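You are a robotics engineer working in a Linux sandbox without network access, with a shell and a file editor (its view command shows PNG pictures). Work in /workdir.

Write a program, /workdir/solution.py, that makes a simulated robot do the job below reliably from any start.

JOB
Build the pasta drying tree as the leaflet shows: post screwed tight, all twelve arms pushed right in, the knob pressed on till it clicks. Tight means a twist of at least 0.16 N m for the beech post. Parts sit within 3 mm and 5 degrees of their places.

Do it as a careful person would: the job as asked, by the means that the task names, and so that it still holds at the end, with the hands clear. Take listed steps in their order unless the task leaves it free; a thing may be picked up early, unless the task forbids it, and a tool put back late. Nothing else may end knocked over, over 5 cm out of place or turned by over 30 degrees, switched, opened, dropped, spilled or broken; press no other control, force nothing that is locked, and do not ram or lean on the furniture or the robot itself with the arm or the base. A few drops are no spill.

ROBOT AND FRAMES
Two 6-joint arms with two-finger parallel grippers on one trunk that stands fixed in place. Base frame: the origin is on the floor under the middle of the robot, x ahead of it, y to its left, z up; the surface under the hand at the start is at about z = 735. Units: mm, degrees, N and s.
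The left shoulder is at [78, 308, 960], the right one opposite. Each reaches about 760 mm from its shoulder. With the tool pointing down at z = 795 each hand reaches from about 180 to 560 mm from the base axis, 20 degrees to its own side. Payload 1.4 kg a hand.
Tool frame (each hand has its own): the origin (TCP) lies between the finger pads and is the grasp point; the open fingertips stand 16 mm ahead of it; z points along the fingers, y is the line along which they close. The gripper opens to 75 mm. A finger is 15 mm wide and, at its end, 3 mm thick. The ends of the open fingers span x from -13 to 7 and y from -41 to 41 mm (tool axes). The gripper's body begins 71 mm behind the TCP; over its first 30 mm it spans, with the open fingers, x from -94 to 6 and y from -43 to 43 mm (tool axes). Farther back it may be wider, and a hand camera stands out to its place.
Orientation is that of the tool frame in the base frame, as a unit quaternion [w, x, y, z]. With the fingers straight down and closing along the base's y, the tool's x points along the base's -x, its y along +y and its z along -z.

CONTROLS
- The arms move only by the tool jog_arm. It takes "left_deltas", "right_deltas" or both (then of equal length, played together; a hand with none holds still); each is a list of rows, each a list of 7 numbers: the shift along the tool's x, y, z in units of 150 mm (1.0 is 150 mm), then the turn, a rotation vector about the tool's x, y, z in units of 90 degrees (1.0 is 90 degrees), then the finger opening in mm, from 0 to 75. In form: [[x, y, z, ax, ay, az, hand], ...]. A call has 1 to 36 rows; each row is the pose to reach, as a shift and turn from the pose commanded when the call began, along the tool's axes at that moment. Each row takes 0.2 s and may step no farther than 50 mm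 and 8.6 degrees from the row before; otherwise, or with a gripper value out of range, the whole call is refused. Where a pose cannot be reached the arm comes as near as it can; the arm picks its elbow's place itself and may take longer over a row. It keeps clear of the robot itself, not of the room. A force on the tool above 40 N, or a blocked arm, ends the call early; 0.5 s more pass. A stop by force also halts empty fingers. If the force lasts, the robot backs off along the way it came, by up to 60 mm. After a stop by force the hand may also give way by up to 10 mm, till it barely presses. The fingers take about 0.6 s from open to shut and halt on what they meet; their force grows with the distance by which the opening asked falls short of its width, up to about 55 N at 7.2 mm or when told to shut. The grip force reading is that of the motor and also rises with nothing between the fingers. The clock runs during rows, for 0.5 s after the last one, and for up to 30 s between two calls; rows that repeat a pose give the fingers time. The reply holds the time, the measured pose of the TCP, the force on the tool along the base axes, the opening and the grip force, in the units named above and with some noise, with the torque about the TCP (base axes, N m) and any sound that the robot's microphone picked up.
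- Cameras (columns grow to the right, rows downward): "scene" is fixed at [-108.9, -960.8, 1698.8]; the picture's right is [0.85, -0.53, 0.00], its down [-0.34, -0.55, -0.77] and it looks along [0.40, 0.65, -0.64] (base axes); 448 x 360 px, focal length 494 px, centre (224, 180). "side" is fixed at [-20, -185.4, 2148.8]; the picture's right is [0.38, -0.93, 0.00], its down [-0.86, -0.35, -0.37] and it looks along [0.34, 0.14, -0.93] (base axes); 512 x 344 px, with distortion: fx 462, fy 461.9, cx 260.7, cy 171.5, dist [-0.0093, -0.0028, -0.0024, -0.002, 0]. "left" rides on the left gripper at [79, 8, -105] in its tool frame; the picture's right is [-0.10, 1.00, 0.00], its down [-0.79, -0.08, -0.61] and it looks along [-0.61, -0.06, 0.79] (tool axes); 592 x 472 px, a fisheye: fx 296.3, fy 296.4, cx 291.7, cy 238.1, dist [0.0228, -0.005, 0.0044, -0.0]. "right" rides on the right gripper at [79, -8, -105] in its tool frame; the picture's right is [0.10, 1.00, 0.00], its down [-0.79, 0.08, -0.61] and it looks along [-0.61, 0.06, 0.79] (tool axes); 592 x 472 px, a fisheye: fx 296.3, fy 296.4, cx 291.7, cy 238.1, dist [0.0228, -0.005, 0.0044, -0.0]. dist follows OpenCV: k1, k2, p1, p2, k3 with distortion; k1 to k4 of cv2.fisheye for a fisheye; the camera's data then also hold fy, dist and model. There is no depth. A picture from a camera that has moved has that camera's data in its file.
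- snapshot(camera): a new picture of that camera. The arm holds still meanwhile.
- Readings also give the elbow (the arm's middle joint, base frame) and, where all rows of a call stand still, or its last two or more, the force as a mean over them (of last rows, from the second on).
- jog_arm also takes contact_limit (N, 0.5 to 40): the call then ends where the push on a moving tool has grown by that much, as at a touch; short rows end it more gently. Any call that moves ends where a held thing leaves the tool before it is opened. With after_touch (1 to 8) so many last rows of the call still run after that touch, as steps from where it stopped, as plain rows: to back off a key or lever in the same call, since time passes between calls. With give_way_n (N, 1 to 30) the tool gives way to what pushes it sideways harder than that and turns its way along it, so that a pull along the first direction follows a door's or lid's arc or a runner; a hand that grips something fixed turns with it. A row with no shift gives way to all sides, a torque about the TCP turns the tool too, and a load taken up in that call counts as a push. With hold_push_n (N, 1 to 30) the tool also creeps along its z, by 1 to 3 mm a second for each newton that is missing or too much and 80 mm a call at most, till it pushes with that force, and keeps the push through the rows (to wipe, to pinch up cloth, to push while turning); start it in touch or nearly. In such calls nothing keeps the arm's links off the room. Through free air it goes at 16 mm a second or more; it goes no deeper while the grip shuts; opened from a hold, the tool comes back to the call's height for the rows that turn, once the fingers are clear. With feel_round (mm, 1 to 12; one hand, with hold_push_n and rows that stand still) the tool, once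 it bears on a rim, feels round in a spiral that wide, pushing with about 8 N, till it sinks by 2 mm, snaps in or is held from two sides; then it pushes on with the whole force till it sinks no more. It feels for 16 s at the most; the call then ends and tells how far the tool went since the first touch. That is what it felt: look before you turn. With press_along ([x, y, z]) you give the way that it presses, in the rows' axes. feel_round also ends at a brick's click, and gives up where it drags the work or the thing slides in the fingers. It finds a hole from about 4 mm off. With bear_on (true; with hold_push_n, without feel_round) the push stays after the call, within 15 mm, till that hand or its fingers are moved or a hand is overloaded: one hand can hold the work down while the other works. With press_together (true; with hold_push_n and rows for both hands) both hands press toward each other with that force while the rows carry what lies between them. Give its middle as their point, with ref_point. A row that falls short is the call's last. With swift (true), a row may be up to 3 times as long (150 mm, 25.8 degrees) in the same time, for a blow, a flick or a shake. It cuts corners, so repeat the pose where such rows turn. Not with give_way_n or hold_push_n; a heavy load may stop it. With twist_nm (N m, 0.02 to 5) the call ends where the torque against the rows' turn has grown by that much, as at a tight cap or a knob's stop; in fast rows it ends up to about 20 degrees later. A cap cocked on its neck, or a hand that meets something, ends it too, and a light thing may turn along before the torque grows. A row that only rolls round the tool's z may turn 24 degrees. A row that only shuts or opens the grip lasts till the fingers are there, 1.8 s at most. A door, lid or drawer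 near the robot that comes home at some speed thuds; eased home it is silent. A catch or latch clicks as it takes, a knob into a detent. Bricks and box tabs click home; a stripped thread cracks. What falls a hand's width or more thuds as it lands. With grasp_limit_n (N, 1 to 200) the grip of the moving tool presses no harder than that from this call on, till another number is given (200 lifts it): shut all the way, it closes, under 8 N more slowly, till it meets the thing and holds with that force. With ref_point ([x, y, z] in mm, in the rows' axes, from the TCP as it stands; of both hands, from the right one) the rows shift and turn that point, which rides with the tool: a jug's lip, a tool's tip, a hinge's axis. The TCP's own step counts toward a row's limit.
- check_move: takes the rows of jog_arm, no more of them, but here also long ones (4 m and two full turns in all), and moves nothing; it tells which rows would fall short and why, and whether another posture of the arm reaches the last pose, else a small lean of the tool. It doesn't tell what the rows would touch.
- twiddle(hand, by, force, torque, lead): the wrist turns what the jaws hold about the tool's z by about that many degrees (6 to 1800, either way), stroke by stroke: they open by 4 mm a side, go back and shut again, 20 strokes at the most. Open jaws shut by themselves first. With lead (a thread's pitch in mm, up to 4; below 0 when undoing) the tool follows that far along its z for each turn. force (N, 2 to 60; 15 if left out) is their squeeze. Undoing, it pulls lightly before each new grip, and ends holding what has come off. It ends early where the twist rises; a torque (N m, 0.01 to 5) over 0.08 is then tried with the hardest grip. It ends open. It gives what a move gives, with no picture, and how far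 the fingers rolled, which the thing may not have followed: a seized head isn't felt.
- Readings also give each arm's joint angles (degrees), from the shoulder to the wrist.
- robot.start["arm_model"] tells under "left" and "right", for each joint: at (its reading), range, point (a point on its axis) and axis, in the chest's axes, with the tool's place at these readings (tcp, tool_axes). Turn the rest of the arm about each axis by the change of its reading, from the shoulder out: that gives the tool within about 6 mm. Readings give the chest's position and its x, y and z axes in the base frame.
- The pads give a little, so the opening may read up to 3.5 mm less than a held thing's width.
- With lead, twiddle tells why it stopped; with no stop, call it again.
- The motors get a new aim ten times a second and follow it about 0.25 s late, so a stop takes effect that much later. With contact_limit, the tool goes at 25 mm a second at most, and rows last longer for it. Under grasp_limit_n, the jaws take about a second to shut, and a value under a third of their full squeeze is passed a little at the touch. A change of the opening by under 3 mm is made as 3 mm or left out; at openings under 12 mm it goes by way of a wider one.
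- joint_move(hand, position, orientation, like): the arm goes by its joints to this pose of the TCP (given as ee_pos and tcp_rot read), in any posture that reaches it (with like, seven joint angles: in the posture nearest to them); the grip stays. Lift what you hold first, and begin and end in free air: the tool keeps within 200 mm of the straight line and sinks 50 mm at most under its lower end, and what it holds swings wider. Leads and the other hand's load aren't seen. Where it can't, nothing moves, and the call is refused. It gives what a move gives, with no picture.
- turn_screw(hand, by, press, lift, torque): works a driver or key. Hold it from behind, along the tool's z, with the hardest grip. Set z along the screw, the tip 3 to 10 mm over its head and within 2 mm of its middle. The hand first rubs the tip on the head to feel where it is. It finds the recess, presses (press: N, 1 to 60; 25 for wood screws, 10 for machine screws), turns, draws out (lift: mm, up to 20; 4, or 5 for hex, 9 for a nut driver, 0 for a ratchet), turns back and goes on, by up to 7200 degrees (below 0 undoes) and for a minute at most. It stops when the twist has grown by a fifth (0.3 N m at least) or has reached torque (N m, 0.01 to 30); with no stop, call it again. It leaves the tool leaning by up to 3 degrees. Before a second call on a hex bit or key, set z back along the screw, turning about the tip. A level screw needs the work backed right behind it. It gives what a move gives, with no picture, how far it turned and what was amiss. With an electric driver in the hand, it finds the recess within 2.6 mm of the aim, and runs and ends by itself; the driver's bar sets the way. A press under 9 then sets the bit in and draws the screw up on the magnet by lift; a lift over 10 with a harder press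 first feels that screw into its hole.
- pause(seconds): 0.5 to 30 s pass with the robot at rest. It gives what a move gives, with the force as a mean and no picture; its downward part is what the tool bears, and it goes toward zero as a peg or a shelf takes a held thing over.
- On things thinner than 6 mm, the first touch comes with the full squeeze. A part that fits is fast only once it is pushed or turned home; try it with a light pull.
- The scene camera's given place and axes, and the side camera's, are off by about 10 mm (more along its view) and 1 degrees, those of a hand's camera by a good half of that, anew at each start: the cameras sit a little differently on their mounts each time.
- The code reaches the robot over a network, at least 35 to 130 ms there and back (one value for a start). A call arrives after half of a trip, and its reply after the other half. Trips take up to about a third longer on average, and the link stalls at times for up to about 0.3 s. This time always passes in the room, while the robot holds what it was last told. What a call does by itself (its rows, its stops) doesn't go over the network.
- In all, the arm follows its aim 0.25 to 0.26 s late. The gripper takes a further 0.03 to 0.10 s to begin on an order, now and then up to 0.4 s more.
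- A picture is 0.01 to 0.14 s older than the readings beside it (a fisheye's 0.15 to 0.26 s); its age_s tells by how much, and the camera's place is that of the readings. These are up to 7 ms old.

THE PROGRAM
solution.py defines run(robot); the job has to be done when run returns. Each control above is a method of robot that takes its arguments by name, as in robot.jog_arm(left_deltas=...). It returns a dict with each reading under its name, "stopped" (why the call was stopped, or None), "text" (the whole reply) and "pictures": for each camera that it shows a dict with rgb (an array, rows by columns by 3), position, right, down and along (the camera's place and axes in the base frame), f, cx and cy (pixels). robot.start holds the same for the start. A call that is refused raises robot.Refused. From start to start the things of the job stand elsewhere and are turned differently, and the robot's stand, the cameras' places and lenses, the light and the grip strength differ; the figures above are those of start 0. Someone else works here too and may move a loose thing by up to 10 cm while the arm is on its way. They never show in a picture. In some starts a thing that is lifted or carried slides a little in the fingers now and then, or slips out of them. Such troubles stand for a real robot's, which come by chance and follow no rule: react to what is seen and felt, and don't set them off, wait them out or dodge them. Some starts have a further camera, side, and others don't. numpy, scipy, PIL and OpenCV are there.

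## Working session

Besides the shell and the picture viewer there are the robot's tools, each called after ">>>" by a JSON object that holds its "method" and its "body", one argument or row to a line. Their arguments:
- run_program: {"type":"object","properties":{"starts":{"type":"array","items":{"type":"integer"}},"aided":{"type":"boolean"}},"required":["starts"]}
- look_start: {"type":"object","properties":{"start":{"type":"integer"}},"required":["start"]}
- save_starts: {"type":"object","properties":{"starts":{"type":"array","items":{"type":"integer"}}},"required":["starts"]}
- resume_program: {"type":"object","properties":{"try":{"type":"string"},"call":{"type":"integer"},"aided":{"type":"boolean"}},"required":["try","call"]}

Start 0 reads:
time_s: 0.0
left_ee_pos: [288.4, 419.6, 1006.5]
left_tcp_rot: [-0.001, -0.003, 1.0, 0.004]
left_force: [-0.4, -0.1, -0.2]
left_wrist_torque: [-0.04, 0.0, 0.0]
left_gripper_width: 75.0
left_grasp_force: 0.0
left_joint angles: [-23.5, 5.6, 0.0, 92.7, 81.6, 90.5, -23.2]
left_elbow: [102.0, 318.0, 1223.1]
right_ee_pos: [346.2, -190.1, 958.2]
right_tcp_rot: [0.001, -0.002, 1.0, 0.003]
right_force: [-1.0, 0.5, -0.4]
right_wrist_torque: [0.01, 0.0, 0.01]
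right_gripper_width: 75.0
right_grasp_force: 0.0
right_joint angles: [18.3, 16.6, 0.0, 90.5, 72.8, 89.7, 18.1]
right_elbow: [149.9, -270.1, 1213.0]
chest position: [-0.0, -0.1, 960.0]
chest axes: [[1.0, 0.0, 0.0], [0.0, 1.0, 0.0], [0.0, 0.0, 1.0]]
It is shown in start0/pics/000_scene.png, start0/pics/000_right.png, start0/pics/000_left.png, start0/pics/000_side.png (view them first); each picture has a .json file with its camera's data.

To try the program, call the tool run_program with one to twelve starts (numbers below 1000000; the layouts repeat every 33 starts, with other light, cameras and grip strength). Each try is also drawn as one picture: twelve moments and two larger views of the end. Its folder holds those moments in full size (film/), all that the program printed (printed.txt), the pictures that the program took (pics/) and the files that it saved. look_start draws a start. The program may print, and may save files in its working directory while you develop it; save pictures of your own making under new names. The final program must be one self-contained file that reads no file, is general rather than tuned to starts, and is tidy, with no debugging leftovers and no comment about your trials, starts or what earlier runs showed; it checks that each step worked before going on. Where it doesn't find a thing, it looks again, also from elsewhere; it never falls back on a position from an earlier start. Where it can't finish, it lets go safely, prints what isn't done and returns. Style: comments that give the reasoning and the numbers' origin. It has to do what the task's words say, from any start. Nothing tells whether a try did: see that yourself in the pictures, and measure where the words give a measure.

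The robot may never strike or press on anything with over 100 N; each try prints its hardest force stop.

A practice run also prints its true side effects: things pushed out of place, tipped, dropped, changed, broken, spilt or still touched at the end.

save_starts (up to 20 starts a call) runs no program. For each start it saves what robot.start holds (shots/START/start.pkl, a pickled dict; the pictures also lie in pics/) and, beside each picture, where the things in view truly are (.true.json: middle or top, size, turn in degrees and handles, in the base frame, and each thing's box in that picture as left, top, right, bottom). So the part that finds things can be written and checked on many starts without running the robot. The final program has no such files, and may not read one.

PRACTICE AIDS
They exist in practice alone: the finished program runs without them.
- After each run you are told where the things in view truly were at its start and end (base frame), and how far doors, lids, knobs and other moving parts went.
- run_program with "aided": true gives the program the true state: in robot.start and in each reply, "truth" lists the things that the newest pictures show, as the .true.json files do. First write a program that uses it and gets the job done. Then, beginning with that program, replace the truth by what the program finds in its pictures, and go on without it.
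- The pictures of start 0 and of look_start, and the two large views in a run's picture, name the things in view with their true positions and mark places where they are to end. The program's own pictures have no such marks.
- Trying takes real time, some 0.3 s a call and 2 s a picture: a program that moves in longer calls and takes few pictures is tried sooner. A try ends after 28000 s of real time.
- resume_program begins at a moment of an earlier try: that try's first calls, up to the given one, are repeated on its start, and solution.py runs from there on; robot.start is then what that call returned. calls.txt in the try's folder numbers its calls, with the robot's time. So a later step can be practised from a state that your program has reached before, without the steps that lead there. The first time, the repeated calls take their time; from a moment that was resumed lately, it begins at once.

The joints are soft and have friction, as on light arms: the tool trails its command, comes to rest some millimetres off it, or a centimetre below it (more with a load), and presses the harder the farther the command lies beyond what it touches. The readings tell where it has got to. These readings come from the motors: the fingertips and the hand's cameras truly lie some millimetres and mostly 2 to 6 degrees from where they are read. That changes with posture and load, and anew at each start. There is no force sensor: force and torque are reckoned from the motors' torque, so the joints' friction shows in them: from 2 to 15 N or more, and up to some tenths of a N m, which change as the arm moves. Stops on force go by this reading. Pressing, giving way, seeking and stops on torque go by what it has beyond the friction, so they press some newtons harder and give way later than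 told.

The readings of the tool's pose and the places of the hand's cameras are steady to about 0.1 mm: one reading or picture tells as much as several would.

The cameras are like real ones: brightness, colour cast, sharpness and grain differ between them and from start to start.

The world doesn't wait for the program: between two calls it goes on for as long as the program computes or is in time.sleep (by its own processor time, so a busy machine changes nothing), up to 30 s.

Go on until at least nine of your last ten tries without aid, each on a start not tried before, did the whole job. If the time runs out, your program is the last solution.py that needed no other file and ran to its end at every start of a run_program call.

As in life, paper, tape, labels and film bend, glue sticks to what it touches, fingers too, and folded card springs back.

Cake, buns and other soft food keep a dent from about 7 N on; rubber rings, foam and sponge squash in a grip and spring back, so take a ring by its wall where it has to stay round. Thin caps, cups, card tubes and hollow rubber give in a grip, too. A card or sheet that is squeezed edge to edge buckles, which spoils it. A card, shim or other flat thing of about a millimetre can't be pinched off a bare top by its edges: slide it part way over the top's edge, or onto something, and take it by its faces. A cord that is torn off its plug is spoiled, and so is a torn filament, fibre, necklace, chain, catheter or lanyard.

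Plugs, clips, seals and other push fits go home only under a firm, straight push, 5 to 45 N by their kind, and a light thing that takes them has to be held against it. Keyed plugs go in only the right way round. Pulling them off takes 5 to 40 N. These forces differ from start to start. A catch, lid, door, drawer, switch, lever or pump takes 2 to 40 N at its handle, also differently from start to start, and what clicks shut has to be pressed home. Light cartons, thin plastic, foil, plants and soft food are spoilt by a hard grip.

```bash
cd /workdir; ls -laR . | head -50; cat start0/pics/*.json; nproc; free -g; python3 -c "import numpy, scipy, cv2, PIL; print(numpy.__version__, scipy.__version__, cv2.__version__, PIL.__version__)"; python3 --version
```

```text
.:
total 16
drwxr-xr-x  4 agent agent 4096 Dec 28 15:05 .
drwxr-xr-x 22 root  root  4096 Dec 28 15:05 ..
drwxr-xr-x  2 agent agent 4096 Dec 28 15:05 pics
drwxr-xr-x  3 agent agent 4096 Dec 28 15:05 start0

./pics:
total 8
drwxr-xr-x 2 agent agent 4096 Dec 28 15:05 .
drwxr-xr-x 4 agent agent 4096 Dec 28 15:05 ..

./start0:
total 12
drwxr-xr-x 3 agent agent 4096 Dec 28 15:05 .
drwxr-xr-x 4 agent agent 4096 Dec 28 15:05 ..
drwxr-xr-x 2 agent agent 4096 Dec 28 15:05 pics

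./start0/pics:
total 1296
drwxr-xr-x 2 agent agent   4096 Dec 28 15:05 .
drwxr-xr-x 3 agent agent   4096 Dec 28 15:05 ..
-rw-r--r-- 1 agent agent    267 Jan  1  1970 000_left.json
-rw-r--r-- 1 agent agent 327053 Jan  1  1970 000_left.png
-rw-r--r-- 1 agent agent    269 Jan  1  1970 000_right.json
-rw-r--r-- 1 agent agent 400065 Jan  1  1970 000_right.png
-rw-r--r-- 1 agent agent    198 Jan  1  1970 000_scene.json
-rw-r--r-- 1 agent agent 285628 Jan  1  1970 000_scene.png
-rw-r--r-- 1 agent agent    275 Jan  1  1970 000_side.json
-rw-r--r-- 1 agent agent 284954 Jan  1  1970 000_side.png
{"position": [210.2, 426.1, 1112.0], "right": [0.0925, 0.9956, 0.0091], "down": [0.7886, -0.0789, 0.61], "along": [0.608, -0.0493, -0.7924], "f": 296.3, "cx": 291.7, "cy": 238.1, "fy": 296.4, "dist": [0.0228, -0.005, 0.0044, -0.0], "model": "fisheye", "age_s": 0.239}{"position": [267.1, -199.8, 1062.0], "right": [-0.1014, 0.9948, 0.0061], "down": [0.786, 0.0765, 0.6134], "along": [0.6097, 0.0671, -0.7898], "f": 296.3, "cx": 291.7, "cy": 238.1, "fy": 296.4, "dist": [0.0228, -0.005, 0.0044, -0.0], "model": "fisheye", "age_s": 0.177}{"position": [-108.9, -960.8, 1698.8], "right": [0.8499, -0.5269, 0.0], "down": [-0.3386, -0.5463, -0.7661], "along": [0.4036, 0.6511, -0.6427], "f": 494.5, "cx": 224.0, "cy": 180.0, "age_s": 0.085}{"position": [-20.0, -185.4, 2148.8], "right": [0.3757, -0.9267, 0.0], "down": [-0.861, -0.3491, -0.3699], "along": [0.3428, 0.139, -0.9291], "f": 462.0, "cx": 260.7, "cy": 171.5, "fy": 461.9, "dist": [-0.0093, -0.0028, -0.0024, -0.002, 0], "model": "radial", "age_s": 0.082}2
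               total        used        free      shared  buff/cache   available
Mem:               3           0           3           0           0           3
Swap:              0           0           0
2.3.5 1.16.1 4.12.0 12.3.0
Python 3.13.15
```

View /workdir/start0/pics/000_scene.png

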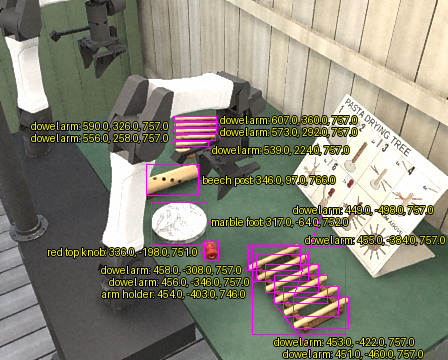

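View /workdir/start0/pics/000_right.png

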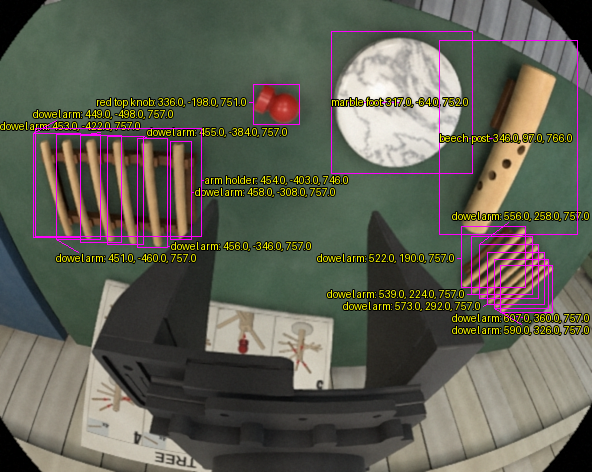

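View /workdir/start0/pics/000_left.png

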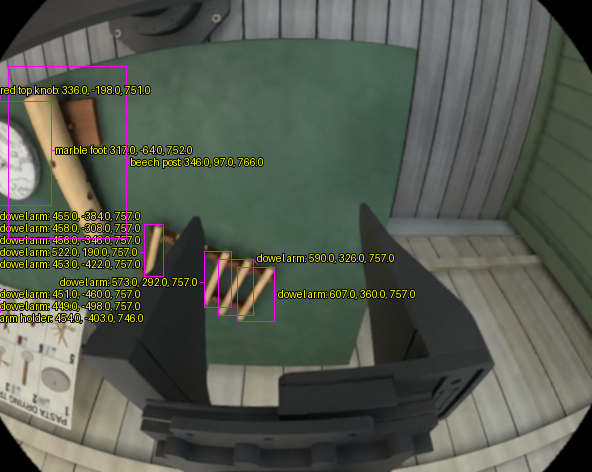

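View /workdir/start0/pics/000_side.png

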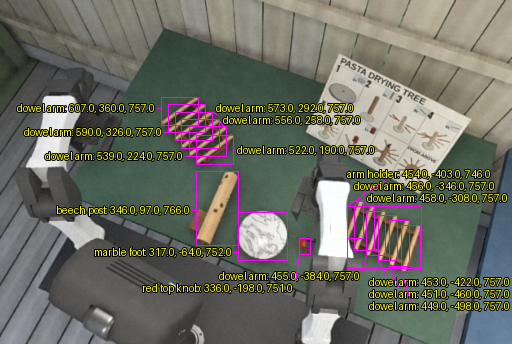

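>>> {"method": "save_starts", "body": {
  "starts": [0,1,2,3,4,5,6,7,8,9,10,11,12,13,14,15,16,17,18,19]
}}

```text
shots/0: start.pkl, pics/000_scene.true.json, pics/000_right.true.json, pics/000_left.true.json, pics/000_side.true.json
shots/1: start.pkl, pics/000_scene.true.json, pics/000_right.true.json, pics/000_left.true.json, pics/000_side.true.json
shots/2: start.pkl, pics/000_scene.true.json, pics/000_right.true.json, pics/000_left.true.json, pics/000_side.true.json
shots/3: start.pkl, pics/000_scene.true.json, pics/000_right.true.json, pics/000_left.true.json, pics/000_side.true.json
shots/4: start.pkl, pics/000_scene.true.json, pics/000_right.true.json, pics/000_left.true.json, pics/000_side.true.json
shots/5: start.pkl, pics/000_scene.true.json, pics/000_right.true.json, pics/000_left.true.json, pics/000_side.true.json
shots/6: start.pkl, pics/000_scene.true.json, pics/000_right.true.json, pics/000_left.true.json, pics/000_side.true.json
shots/7: start.pkl, pics/000_scene.true.json, pics/000_right.true.json, pics/000_left.true.json, pics/000_side.true.json
shots/8: start.pkl, pics/000_scene.true.json, pics/000_right.true.json, pics/000_left.true.json, pics/000_side.true.json
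shots/9: start.pkl, pics/000_scene.true.json, pics/000_right.true.json, pics/000_left.true.json, pics/000_side.true.json
shots/10: start.pkl, pics/000_scene.true.json, pics/000_right.true.json, pics/000_left.true.json, pics/000_side.true.json
shots/11: start.pkl, pics/000_scene.true.json, pics/000_right.true.json, pics/000_left.true.json, pics/000_side.true.json
shots/12: start.pkl, pics/000_scene.true.json, pics/000_right.true.json, pics/000_left.true.json, pics/000_side.true.json
shots/13: start.pkl, pics/000_scene.true.json, pics/000_right.true.json, pics/000_left.true.json, pics/000_side.true.json
shots/14: start.pkl, pics/000_scene.true.json, pics/000_right.true.json, pics/000_left.true.json, pics/000_side.true.json
shots/15: start.pkl, pics/000_scene.true.json, pics/000_right.true.json, pics/000_left.true.json, pics/000_side.true.json
shots/16: start.pkl, pics/000_scene.true.json, pics/000_right.true.json, pics/000_left.true.json, pics/000_side.true.json
shots/17: start.pkl, pics/000_scene.true.json, pics/000_right.true.json, pics/000_left.true.json, pics/000_side.true.json
shots/18: start.pkl, pics/000_scene.true.json, pics/000_right.true.json, pics/000_left.true.json, pics/000_side.true.json
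shots/19: start.pkl, pics/000_scene.true.json, pics/000_right.true.json, pics/000_left.true.json, pics/000_side.true.json
```

```bash
cd /workdir; ls -R shots/0; cat shots/0/pics/000_scene.true.json; echo; cat shots/0/pics/000_right.true.json; python3 -c "
import pickle
s=pickle.load(open('shots/0/start.pkl','rb'))
for k,v in s.items():
    if k=='pictures':
        for c,p in v.items(): print(c,{a:(b if a!='rgb' else b.shape) for a,b in p.items()})
    else: print(k,':',v)
"
```

```text
shots/0:
pics
start.pkl

shots/0/pics:
000_left.json
000_left.png
000_left.true.json
000_right.json
000_right.png
000_right.true.json
000_scene.json
000_scene.png
000_scene.true.json
000_side.json
000_side.png
000_side.true.json
{"time_s": 0.0, "things": [{"name": "marble foot", "centre": [317.0, -64.0, 752.0], "size": [150.0, 150.0, 35.0], "yaw": 160.0, "tilt": 0, "foot_top_z": [735.0, 770.0], "box": [151, 202, 207, 245]}, {"name": "dowel arm", "centre": [607.0, 360.0, 757.0], "size": [150.0, 12.0, 12.0], "yaw": -27.0, "tilt": 0, "foot_top_z": [751.0, 763.0], "box": [174, 116, 216, 121]}, {"name": "dowel arm", "centre": [590.0, 326.0, 757.0], "size": [150.0, 12.0, 12.0], "yaw": -27.0, "tilt": 0, "foot_top_z": [751.0, 763.0], "box": [175, 122, 216, 127]}, {"name": "dowel arm", "centre": [573.0, 292.0, 757.0], "size": [150.0, 12.0, 12.0], "yaw": -27.0, "tilt": 0, "foot_top_z": [751.0, 763.0], "box": [175, 128, 216, 133]}, {"name": "dowel arm", "centre": [556.0, 258.0, 757.0], "size": [150.0, 12.0, 12.0], "yaw": -27.0, "tilt": 0, "foot_top_z": [751.0, 763.0], "box": [175, 134, 215, 140]}, {"name": "dowel arm", "centre": [539.0, 224.0, 757.0], "size": [150.0, 12.0, 12.0], "yaw": -27.0, "tilt": 0, "foot_top_z": [751.0, 763.0], "box": [175, 141, 208, 146]}, {"name": "dowel arm", "centre": [522.0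, 190.0, 757.0], "size": [150.0, 12.0, 12.0], "yaw": -27.0, "tilt": 0, "foot_top_z": [751.0, 763.0]}, {"name": "dowel arm", "centre": [458.0, -308.0, 757.0], "size": [150.0, 12.0, 12.0], "yaw": -3.0, "tilt": 0, "foot_top_z": [751.0, 763.0], "box": [248, 245, 300, 270]}, {"name": "dowel arm", "centre": [456.0, -346.0, 757.0], "size": [150.0, 12.0, 12.0], "yaw": -3.0, "tilt": 0, "foot_top_z": [751.0, 763.0], "box": [256, 254, 308, 281]}, {"name": "dowel arm", "centre": [455.0, -384.0, 757.0], "size": [150.0, 12.0, 12.0], "yaw": -3.0, "tilt": 0, "foot_top_z": [751.0, 763.0], "box": [265, 264, 318, 292]}, {"name": "dowel arm", "centre": [453.0, -422.0, 757.0], "size": [150.0, 12.0, 12.0], "yaw": -3.0, "tilt": 0, "foot_top_z": [751.0, 763.0], "box": [274, 275, 327, 303]}, {"name": "dowel arm", "centre": [451.0, -460.0, 757.0], "size": [150.0, 12.0, 12.0], "yaw": -3.0, "tilt": 0, "foot_top_z": [751.0, 763.0], "box": [283, 286, 338, 316]}, {"name": "dowel arm", "centre": [449.0, -498.0, 757.0], "size": [150.0, 12.0, 12.0], "yaw": -3.0, "tilt": 0, "foot_top_z": [751.0, 763.0], "box": [293, 297, 348, 328]}, {"name": "beech post", "centre": [346.0, 97.0, 766.0], "size": [44.0, 44.0, 250.0], "yaw": -48.0, "tilt": 95, "foot_top_z": [732.0, 800.0], "box": [146, 164, 198, 195]}, {"name": "red top knob", "centre": [336.0, -198.0, 751.0], "size": [32.0, 32.0, 45.0], "yaw": -110.0, "tilt": 88, "foot_top_z": [734.0, 768.0], "box": [204, 241, 218, 260]}, {"name": "arm holder", "centre": [454.0, -403.0, 746.0], "size": [224.0, 112.0, 22.0], "yaw": -93.0, "tilt": 0, "foot_top_z": [735.0, 757.0], "box": [252, 246, 345, 334]}]}
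{"time_s": 0.0, "things": [{"name": "marble foot", "centre": [317.0, -64.0, 752.0], "size": [150.0, 150.0, 35.0], "yaw": 160.0, "tilt": 0, "foot_top_z": [735.0, 770.0], "box": [331, 31, 472, 173]}, {"name": "dowel arm", "centre": [607.0, 360.0, 757.0], "size": [150.0, 12.0, 12.0], "yaw": -27.0, "tilt": 0, "foot_top_z": [751.0, 763.0], "box": [500, 265, 552, 312]}, {"name": "dowel arm", "centre": [590.0, 326.0, 757.0], "size": [150.0, 12.0, 12.0], "yaw": -27.0, "tilt": 0, "foot_top_z": [751.0, 763.0], "box": [494, 259, 548, 308]}, {"name": "dowel arm", "centre": [573.0, 292.0, 757.0], "size": [150.0, 12.0, 12.0], "yaw": -27.0, "tilt": 0, "foot_top_z": [751.0, 763.0], "box": [487, 252, 544, 304]}, {"name": "dowel arm", "centre": [556.0, 258.0, 757.0], "size": [150.0, 12.0, 12.0], "yaw": -27.0, "tilt": 0, "foot_top_z": [751.0, 763.0], "box": [479, 244, 538, 298]}, {"name": "dowel arm", "centre": [539.0, 224.0, 757.0], "size": [150.0, 12.0, 12.0], "yaw": -27.0, "tilt": 0, "foot_top_z": [751.0, 763.0], "box": [471, 236, 532, 294]}, {"name": "dowel arm", "centre": [522.0, 190.0, 757.0], "size": [150.0, 12.0, 12.0], "yaw": -27.0, "tilt": 0, "foot_top_z": [751.0, 763.0], "box": [461, 226, 525, 287]}, {"name": "dowel arm", "centre": [458.0, -308.0, 757.0], "size": [150.0, 12.0, 12.0], "yaw": -3.0, "tilt": 0, "foot_top_z": [751.0, 763.0], "box": [170, 141, 191, 239]}, {"name": "dowel arm", "centre": [456.0, -346.0, 757.0], "size": [150.0, 12.0, 12.0], "yaw": -3.0, "tilt": 0, "foot_top_z": [751.0, 763.0], "box": [137, 138, 167, 247]}, {"name": "dowel arm", "centre": [455.0, -384.0, 757.0], "size": [150.0, 12.0, 12.0], "yaw": -3.0, "tilt": 0, "foot_top_z": [751.0, 763.0], "box": [107, 136, 143, 244]}, {"name": "dowel arm", "centre": [453.0, -422.0, 757.0], "size": [150.0, 12.0, 12.0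], "yaw": -3.0, "tilt": 0, "foot_top_z": [751.0, 763.0], "box": [80, 135, 121, 242]}, {"name": "dowel arm", "centre": [451.0, -460.0, 757.0], "size": [150.0, 12.0, 12.0], "yaw": -3.0, "tilt": 0, "foot_top_z": [751.0, 763.0], "box": [56, 134, 100, 239]}, {"name": "dowel arm", "centre": [449.0, -498.0, 757.0], "size": [150.0, 12.0, 12.0], "yaw": -3.0, "tilt": 0, "foot_top_z": [751.0, 763.0], "box": [33, 133, 80, 237]}, {"name": "beech post", "centre": [346.0, 97.0, 766.0], "size": [44.0, 44.0, 250.0], "yaw": -48.0, "tilt": 95, "foot_top_z": [732.0, 800.0], "box": [439, 40, 577, 234]}, {"name": "red top knob", "centre": [336.0, -198.0, 751.0], "size": [32.0, 32.0, 45.0], "yaw": -110.0, "tilt": 88, "foot_top_z": [734.0, 768.0], "box": [253, 84, 299, 124]}, {"name": "arm holder", "centre": [454.0, -403.0, 746.0], "size": [224.0, 112.0, 22.0], "yaw": -93.0, "tilt": 0, "foot_top_z": [735.0, 757.0], "box": [35, 128, 201, 236]}]}stopped : None
text : time_s: 0.0
left_ee_pos: [288.4, 419.6, 1006.5]
left_tcp_rot: [-0.001, -0.003, 1.0, 0.004]
left_force: [-0.4, -0.1, -0.2]
left_wrist_torque: [-0.04, 0.0, 0.0]
left_gripper_width: 75.0
left_grasp_force: 0.0
left_joint angles: [-23.5, 5.6, 0.0, 92.7, 81.6, 90.5, -23.2]
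left_elbow: [102.0, 318.0, 1223.1]
right_ee_pos: [346.2, -190.1, 958.2]
right_tcp_rot: [0.001, -0.002, 1.0, 0.003]
right_force: [-1.0, 0.5, -0.4]
right_wrist_torque: [0.01, 0.0, 0.01]
right_gripper_width: 75.0
right_grasp_force: 0.0
right_joint angles: [18.3, 16.6, 0.0, 90.5, 72.8, 89.7, 18.1]
right_elbow: [149.9, -270.1, 1213.0]
chest position: [-0.0, -0.1, 960.0]
chest axes: [[1.0, 0.0, 0.0], [0.0, 1.0, 0.0], [0.0, 0.0, 1.0]]
time_s : 0.0
left_ee_pos : [288.4, 419.6, 1006.5]
left_tcp_rot : [-0.001, -0.003, 1.0, 0.004]
left_force : [-0.4, -0.1, -0.2]
left_wrist_torque : [-0.04, 0.0, 0.0]
left_gripper_width : 75.0
left_grasp_force : 0.0
left_joint angles : [-23.5, 5.6, 0.0, 92.7, 81.6, 90.5, -23.2]
left_elbow : [102.0, 318.0, 1223.1]
right_ee_pos : [346.2, -190.1, 958.2]
right_tcp_rot : [0.001, -0.002, 1.0, 0.003]
right_force : [-1.0, 0.5, -0.4]
right_wrist_torque : [0.01, 0.0, 0.01]
right_gripper_width : 75.0
right_grasp_force : 0.0
right_joint angles : [18.3, 16.6, 0.0, 90.5, 72.8, 89.7, 18.1]
right_elbow : [149.9, -270.1, 1213.0]
chest position : [-0.0, -0.1, 960.0]
chest axes : [[1.0, 0.0, 0.0], [0.0, 1.0, 0.0], [0.0, 0.0, 1.0]]
scene {'position': array([-108.9, -960.8, 1698.8]), 'right': array([ 0.8499, -0.5269,  0.    ]), 'down': array([-0.3386, -0.5463, -0.7661]), 'along': array([ 0.4036,  0.6511, -0.6427]), 'f': 494.5, 'cx': 224.0, 'cy': 180.0, 'age_s': 0.085, 'rgb': (360, 448, 3)}
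right {'position': array([ 267.1, -199.8, 1062. ]), 'right': array([-0.1014,  0.9948,  0.0061]), 'down': array([0.786 , 0.0765, 0.6134]), 'along': array([ 0.6097,  0.0671, -0.7898]), 'f': 296.3, 'cx': 291.7, 'cy': 238.1, 'fy': 296.4, 'dist': array([ 0.0228, -0.005 ,  0.0044, -0.    ]), 'model': 'fisheye', 'age_s': 0.177, 'rgb': (472, 592, 3)}
left {'position': array([ 210.2,  426.1, 1112. ]), 'right': array([0.0925, 0.9956, 0.0091]), 'down': array([ 0.7886, -0.0789,  0.61  ]), 'along': array([ 0.608 , -0.0493, -0.7924]), 'f': 296.3, 'cx': 291.7, 'cy': 238.1, 'fy': 296.4, 'dist': array([ 0.0228, -0.005 ,  0.0044, -0.    ]), 'model': 'fisheye', 'age_s': 0.239, 'rgb': (472, 592, 3)}
side {'position': array([ -20. , -185.4, 2148.8]), 'right': array([ 0.3757, -0.9267,  0.    ]), 'down': array([-0.861 , -0.3491, -0.3699]), 'along': array([ 0.3428,  0.139 , -0.9291]), 'f': 462.0, 'cx': 260.7, 'cy': 171.5, 'fy': 461.9, 'dist': array([-0.0093, -0.0028, -0.0024, -0.002 ,  0.    ]), 'model': 'radial', 'age_s': 0.082, 'rgb': (344, 512, 3)}
arm_model : {'left': {'at': [-23.46, 5.62, 0.0, 92.66, 81.58, 90.51, -23.2], 'range': [[-148.0, 173.0], [-88.0, 118.0], [0.0, 0.0], [2.0, 175.0], [-88.0, 88.0], [2.0, 178.0], [-118.0, 118.0]], 'point': [[60.0, 300.0, -40.9], [78.4, 307.9, 0.0], [78.4, 307.9, 0.0], [102.1, 318.2, 262.7], [332.4, 418.2, 286.8], [368.8, 434.0, 212.9], [332.5, 418.6, 177.5]], 'axis': [[0.0, 0.0, -1.0], [-0.398, 0.9174, 0.0], [0.0, 0.0, 0.0], [-0.398, 0.9174, 0.0], [-0.398, 0.9174, 0.0], [0.9174, 0.398, 0.0024], [0.0013, -0.0092, 1.0]], 'slides': [False, False, False, False, False, False, False], 'tcp': [288.4, 419.6, 46.6], 'tool_axes': [[-1.0, -0.0045, 0.0013], [-0.0045, 0.9999, 0.0092], [-0.0013, 0.0092, -1.0]]}, 'right': {'at': [18.3, 16.57, 0.0, 90.47, 72.79, 89.7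, 18.1], 'range': [[-148.0, 173.0], [-88.0, 118.0], [0.0, 0.0], [2.0, 175.0], [-88.0, 88.0], [2.0, 178.0], [-118.0, 118.0]], 'point': [[60.0, -300.0, -40.9], [79.0, -293.7, 0.0], [79.0, -293.7, 0.0], [150.5, -270.1, 253.0], [389.5, -191.0, 238.6], [427.3, -178.5, 164.8], [389.8, -190.7, 129.3]], 'axis': [[0.0, 0.0, 1.0], [-0.314, 0.9494, 0.0], [0.0, 0.0, 0.0], [-0.314, 0.9494, 0.0], [-0.314, 0.9494, 0.0], [-0.9494, -0.314, -0.0031], [0.0013, 0.0059, -1.0]], 'slides': [False, False, False, False, False, False, False], 'tcp': [346.0, -190.1, -1.7], 'tool_axes': [[-1.0, -0.0035, -0.0013], [-0.0035, 1.0, 0.0059], [0.0013, 0.0059, -1.0]]}}
```

```bash
cd /workdir; mkdir -p v; python3 -c "
from PIL import Image
im=Image.open('shots/0/pics/000_scene.png').crop((280,80,448,290)).resize((168*6,210*6),Image.LANCZOS); im.save('v/a.png')
im=Image.open('shots/0/pics/000_side.png').crop((295,45,485,225)).resize((190*6,180*6),Image.LANCZOS); im.save('v/b.png')
im=Image.open('shots/0/pics/000_right.png').resize((592*2,472*2),Image.LANCZOS); im.save('v/c.png')
"
```

```text
(no output)
```

View /workdir/v/a.png

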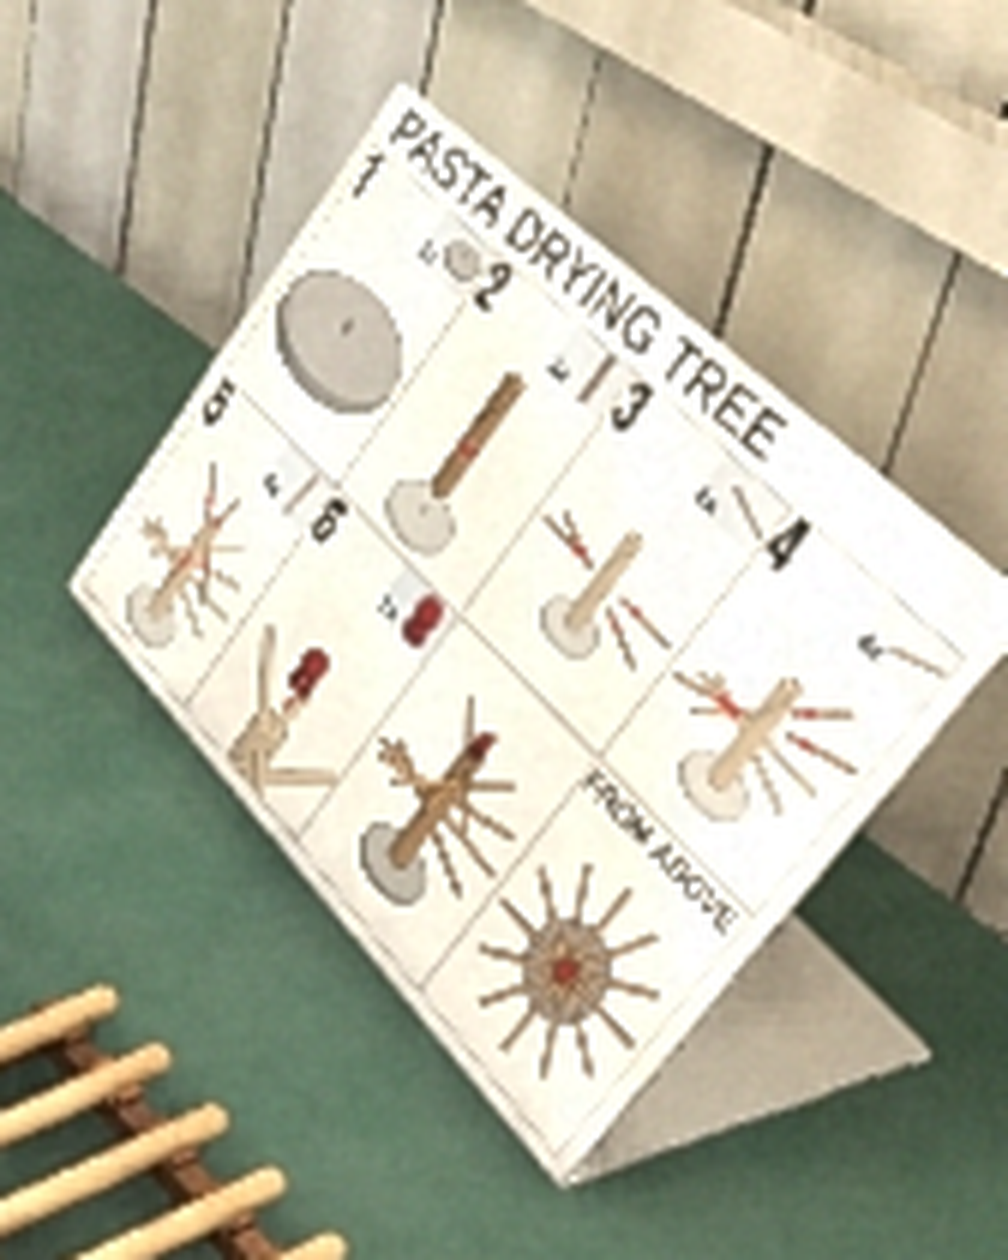

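View /workdir/v/b.png

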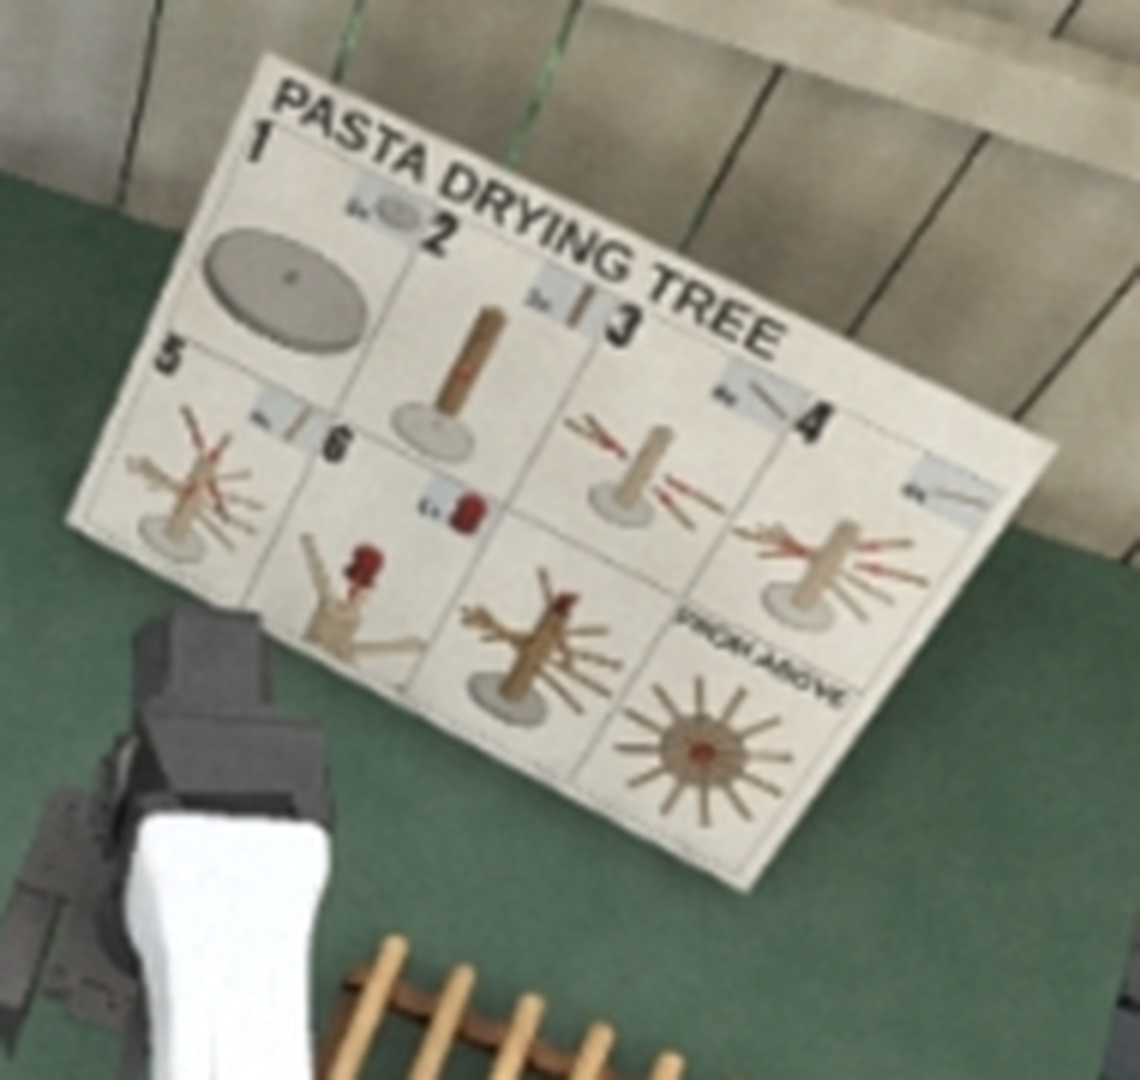

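View /workdir/v/c.png

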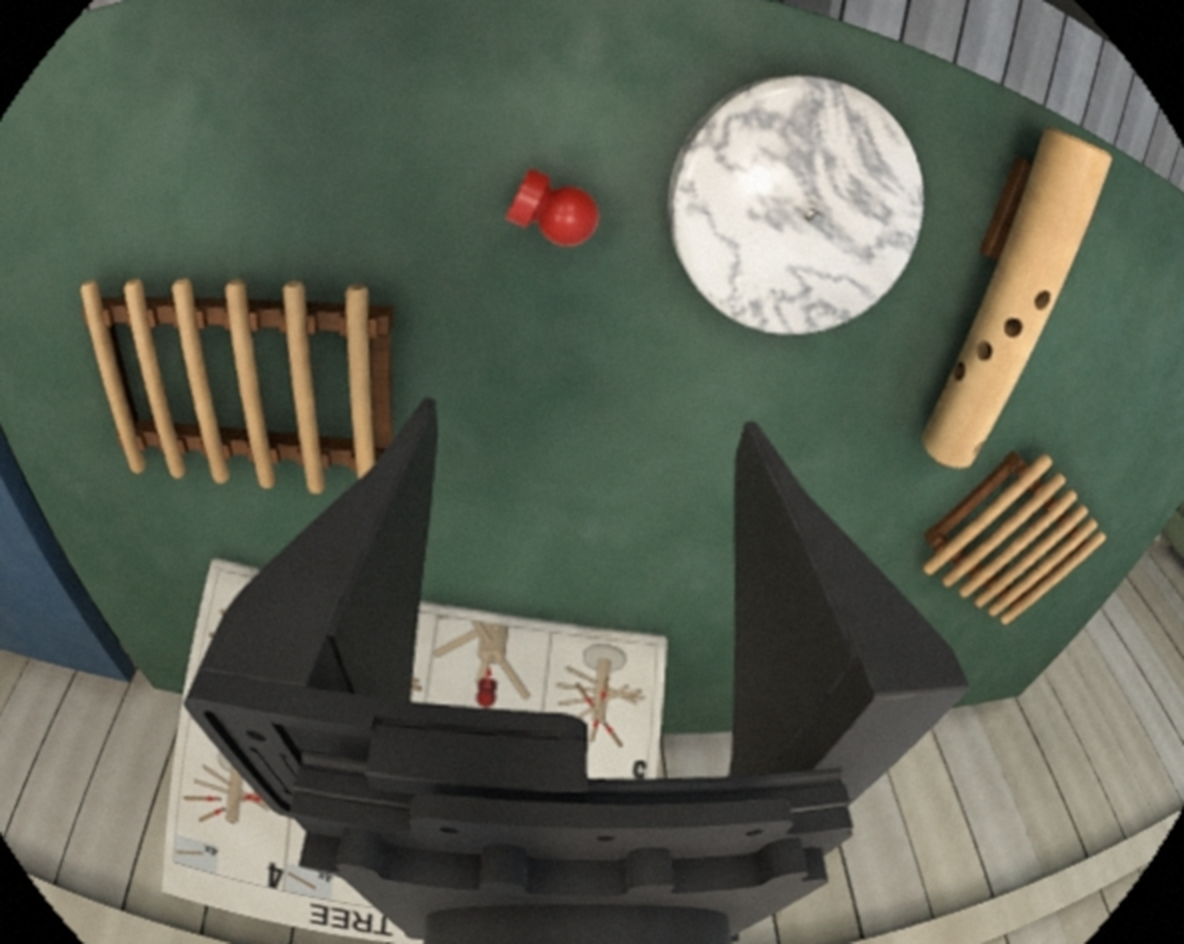

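>>> {"method": "save_starts", "body": {
  "starts": [20,21,22,23,24,25,26,27,28,29,30,31,32]
}}

```text
shots/20: start.pkl, pics/000_scene.true.json, pics/000_right.true.json, pics/000_left.true.json, pics/000_side.true.json
shots/21: start.pkl, pics/000_scene.true.json, pics/000_right.true.json, pics/000_left.true.json, pics/000_side.true.json
shots/22: start.pkl, pics/000_scene.true.json, pics/000_right.true.json, pics/000_left.true.json, pics/000_side.true.json
shots/23: start.pkl, pics/000_scene.true.json, pics/000_right.true.json, pics/000_left.true.json, pics/000_side.true.json
shots/24: start.pkl, pics/000_scene.true.json, pics/000_right.true.json, pics/000_left.true.json, pics/000_side.true.json
shots/25: start.pkl, pics/000_scene.true.json, pics/000_right.true.json, pics/000_left.true.json, pics/000_side.true.json
shots/26: start.pkl, pics/000_scene.true.json, pics/000_right.true.json, pics/000_left.true.json, pics/000_side.true.json
shots/27: start.pkl, pics/000_scene.true.json, pics/000_right.true.json, pics/000_left.true.json, pics/000_side.true.json
shots/28: start.pkl, pics/000_scene.true.json, pics/000_right.true.json, pics/000_left.true.json, pics/000_side.true.json
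shots/29: start.pkl, pics/000_scene.true.json, pics/000_right.true.json, pics/000_left.true.json, pics/000_side.true.json
shots/30: start.pkl, pics/000_scene.true.json, pics/000_right.true.json, pics/000_left.true.json, pics/000_side.true.json
shots/31: start.pkl, pics/000_scene.true.json, pics/000_right.true.json, pics/000_left.true.json, pics/000_side.true.json
shots/32: start.pkl, pics/000_scene.true.json, pics/000_right.true.json, pics/000_left.true.json, pics/000_side.true.json
```

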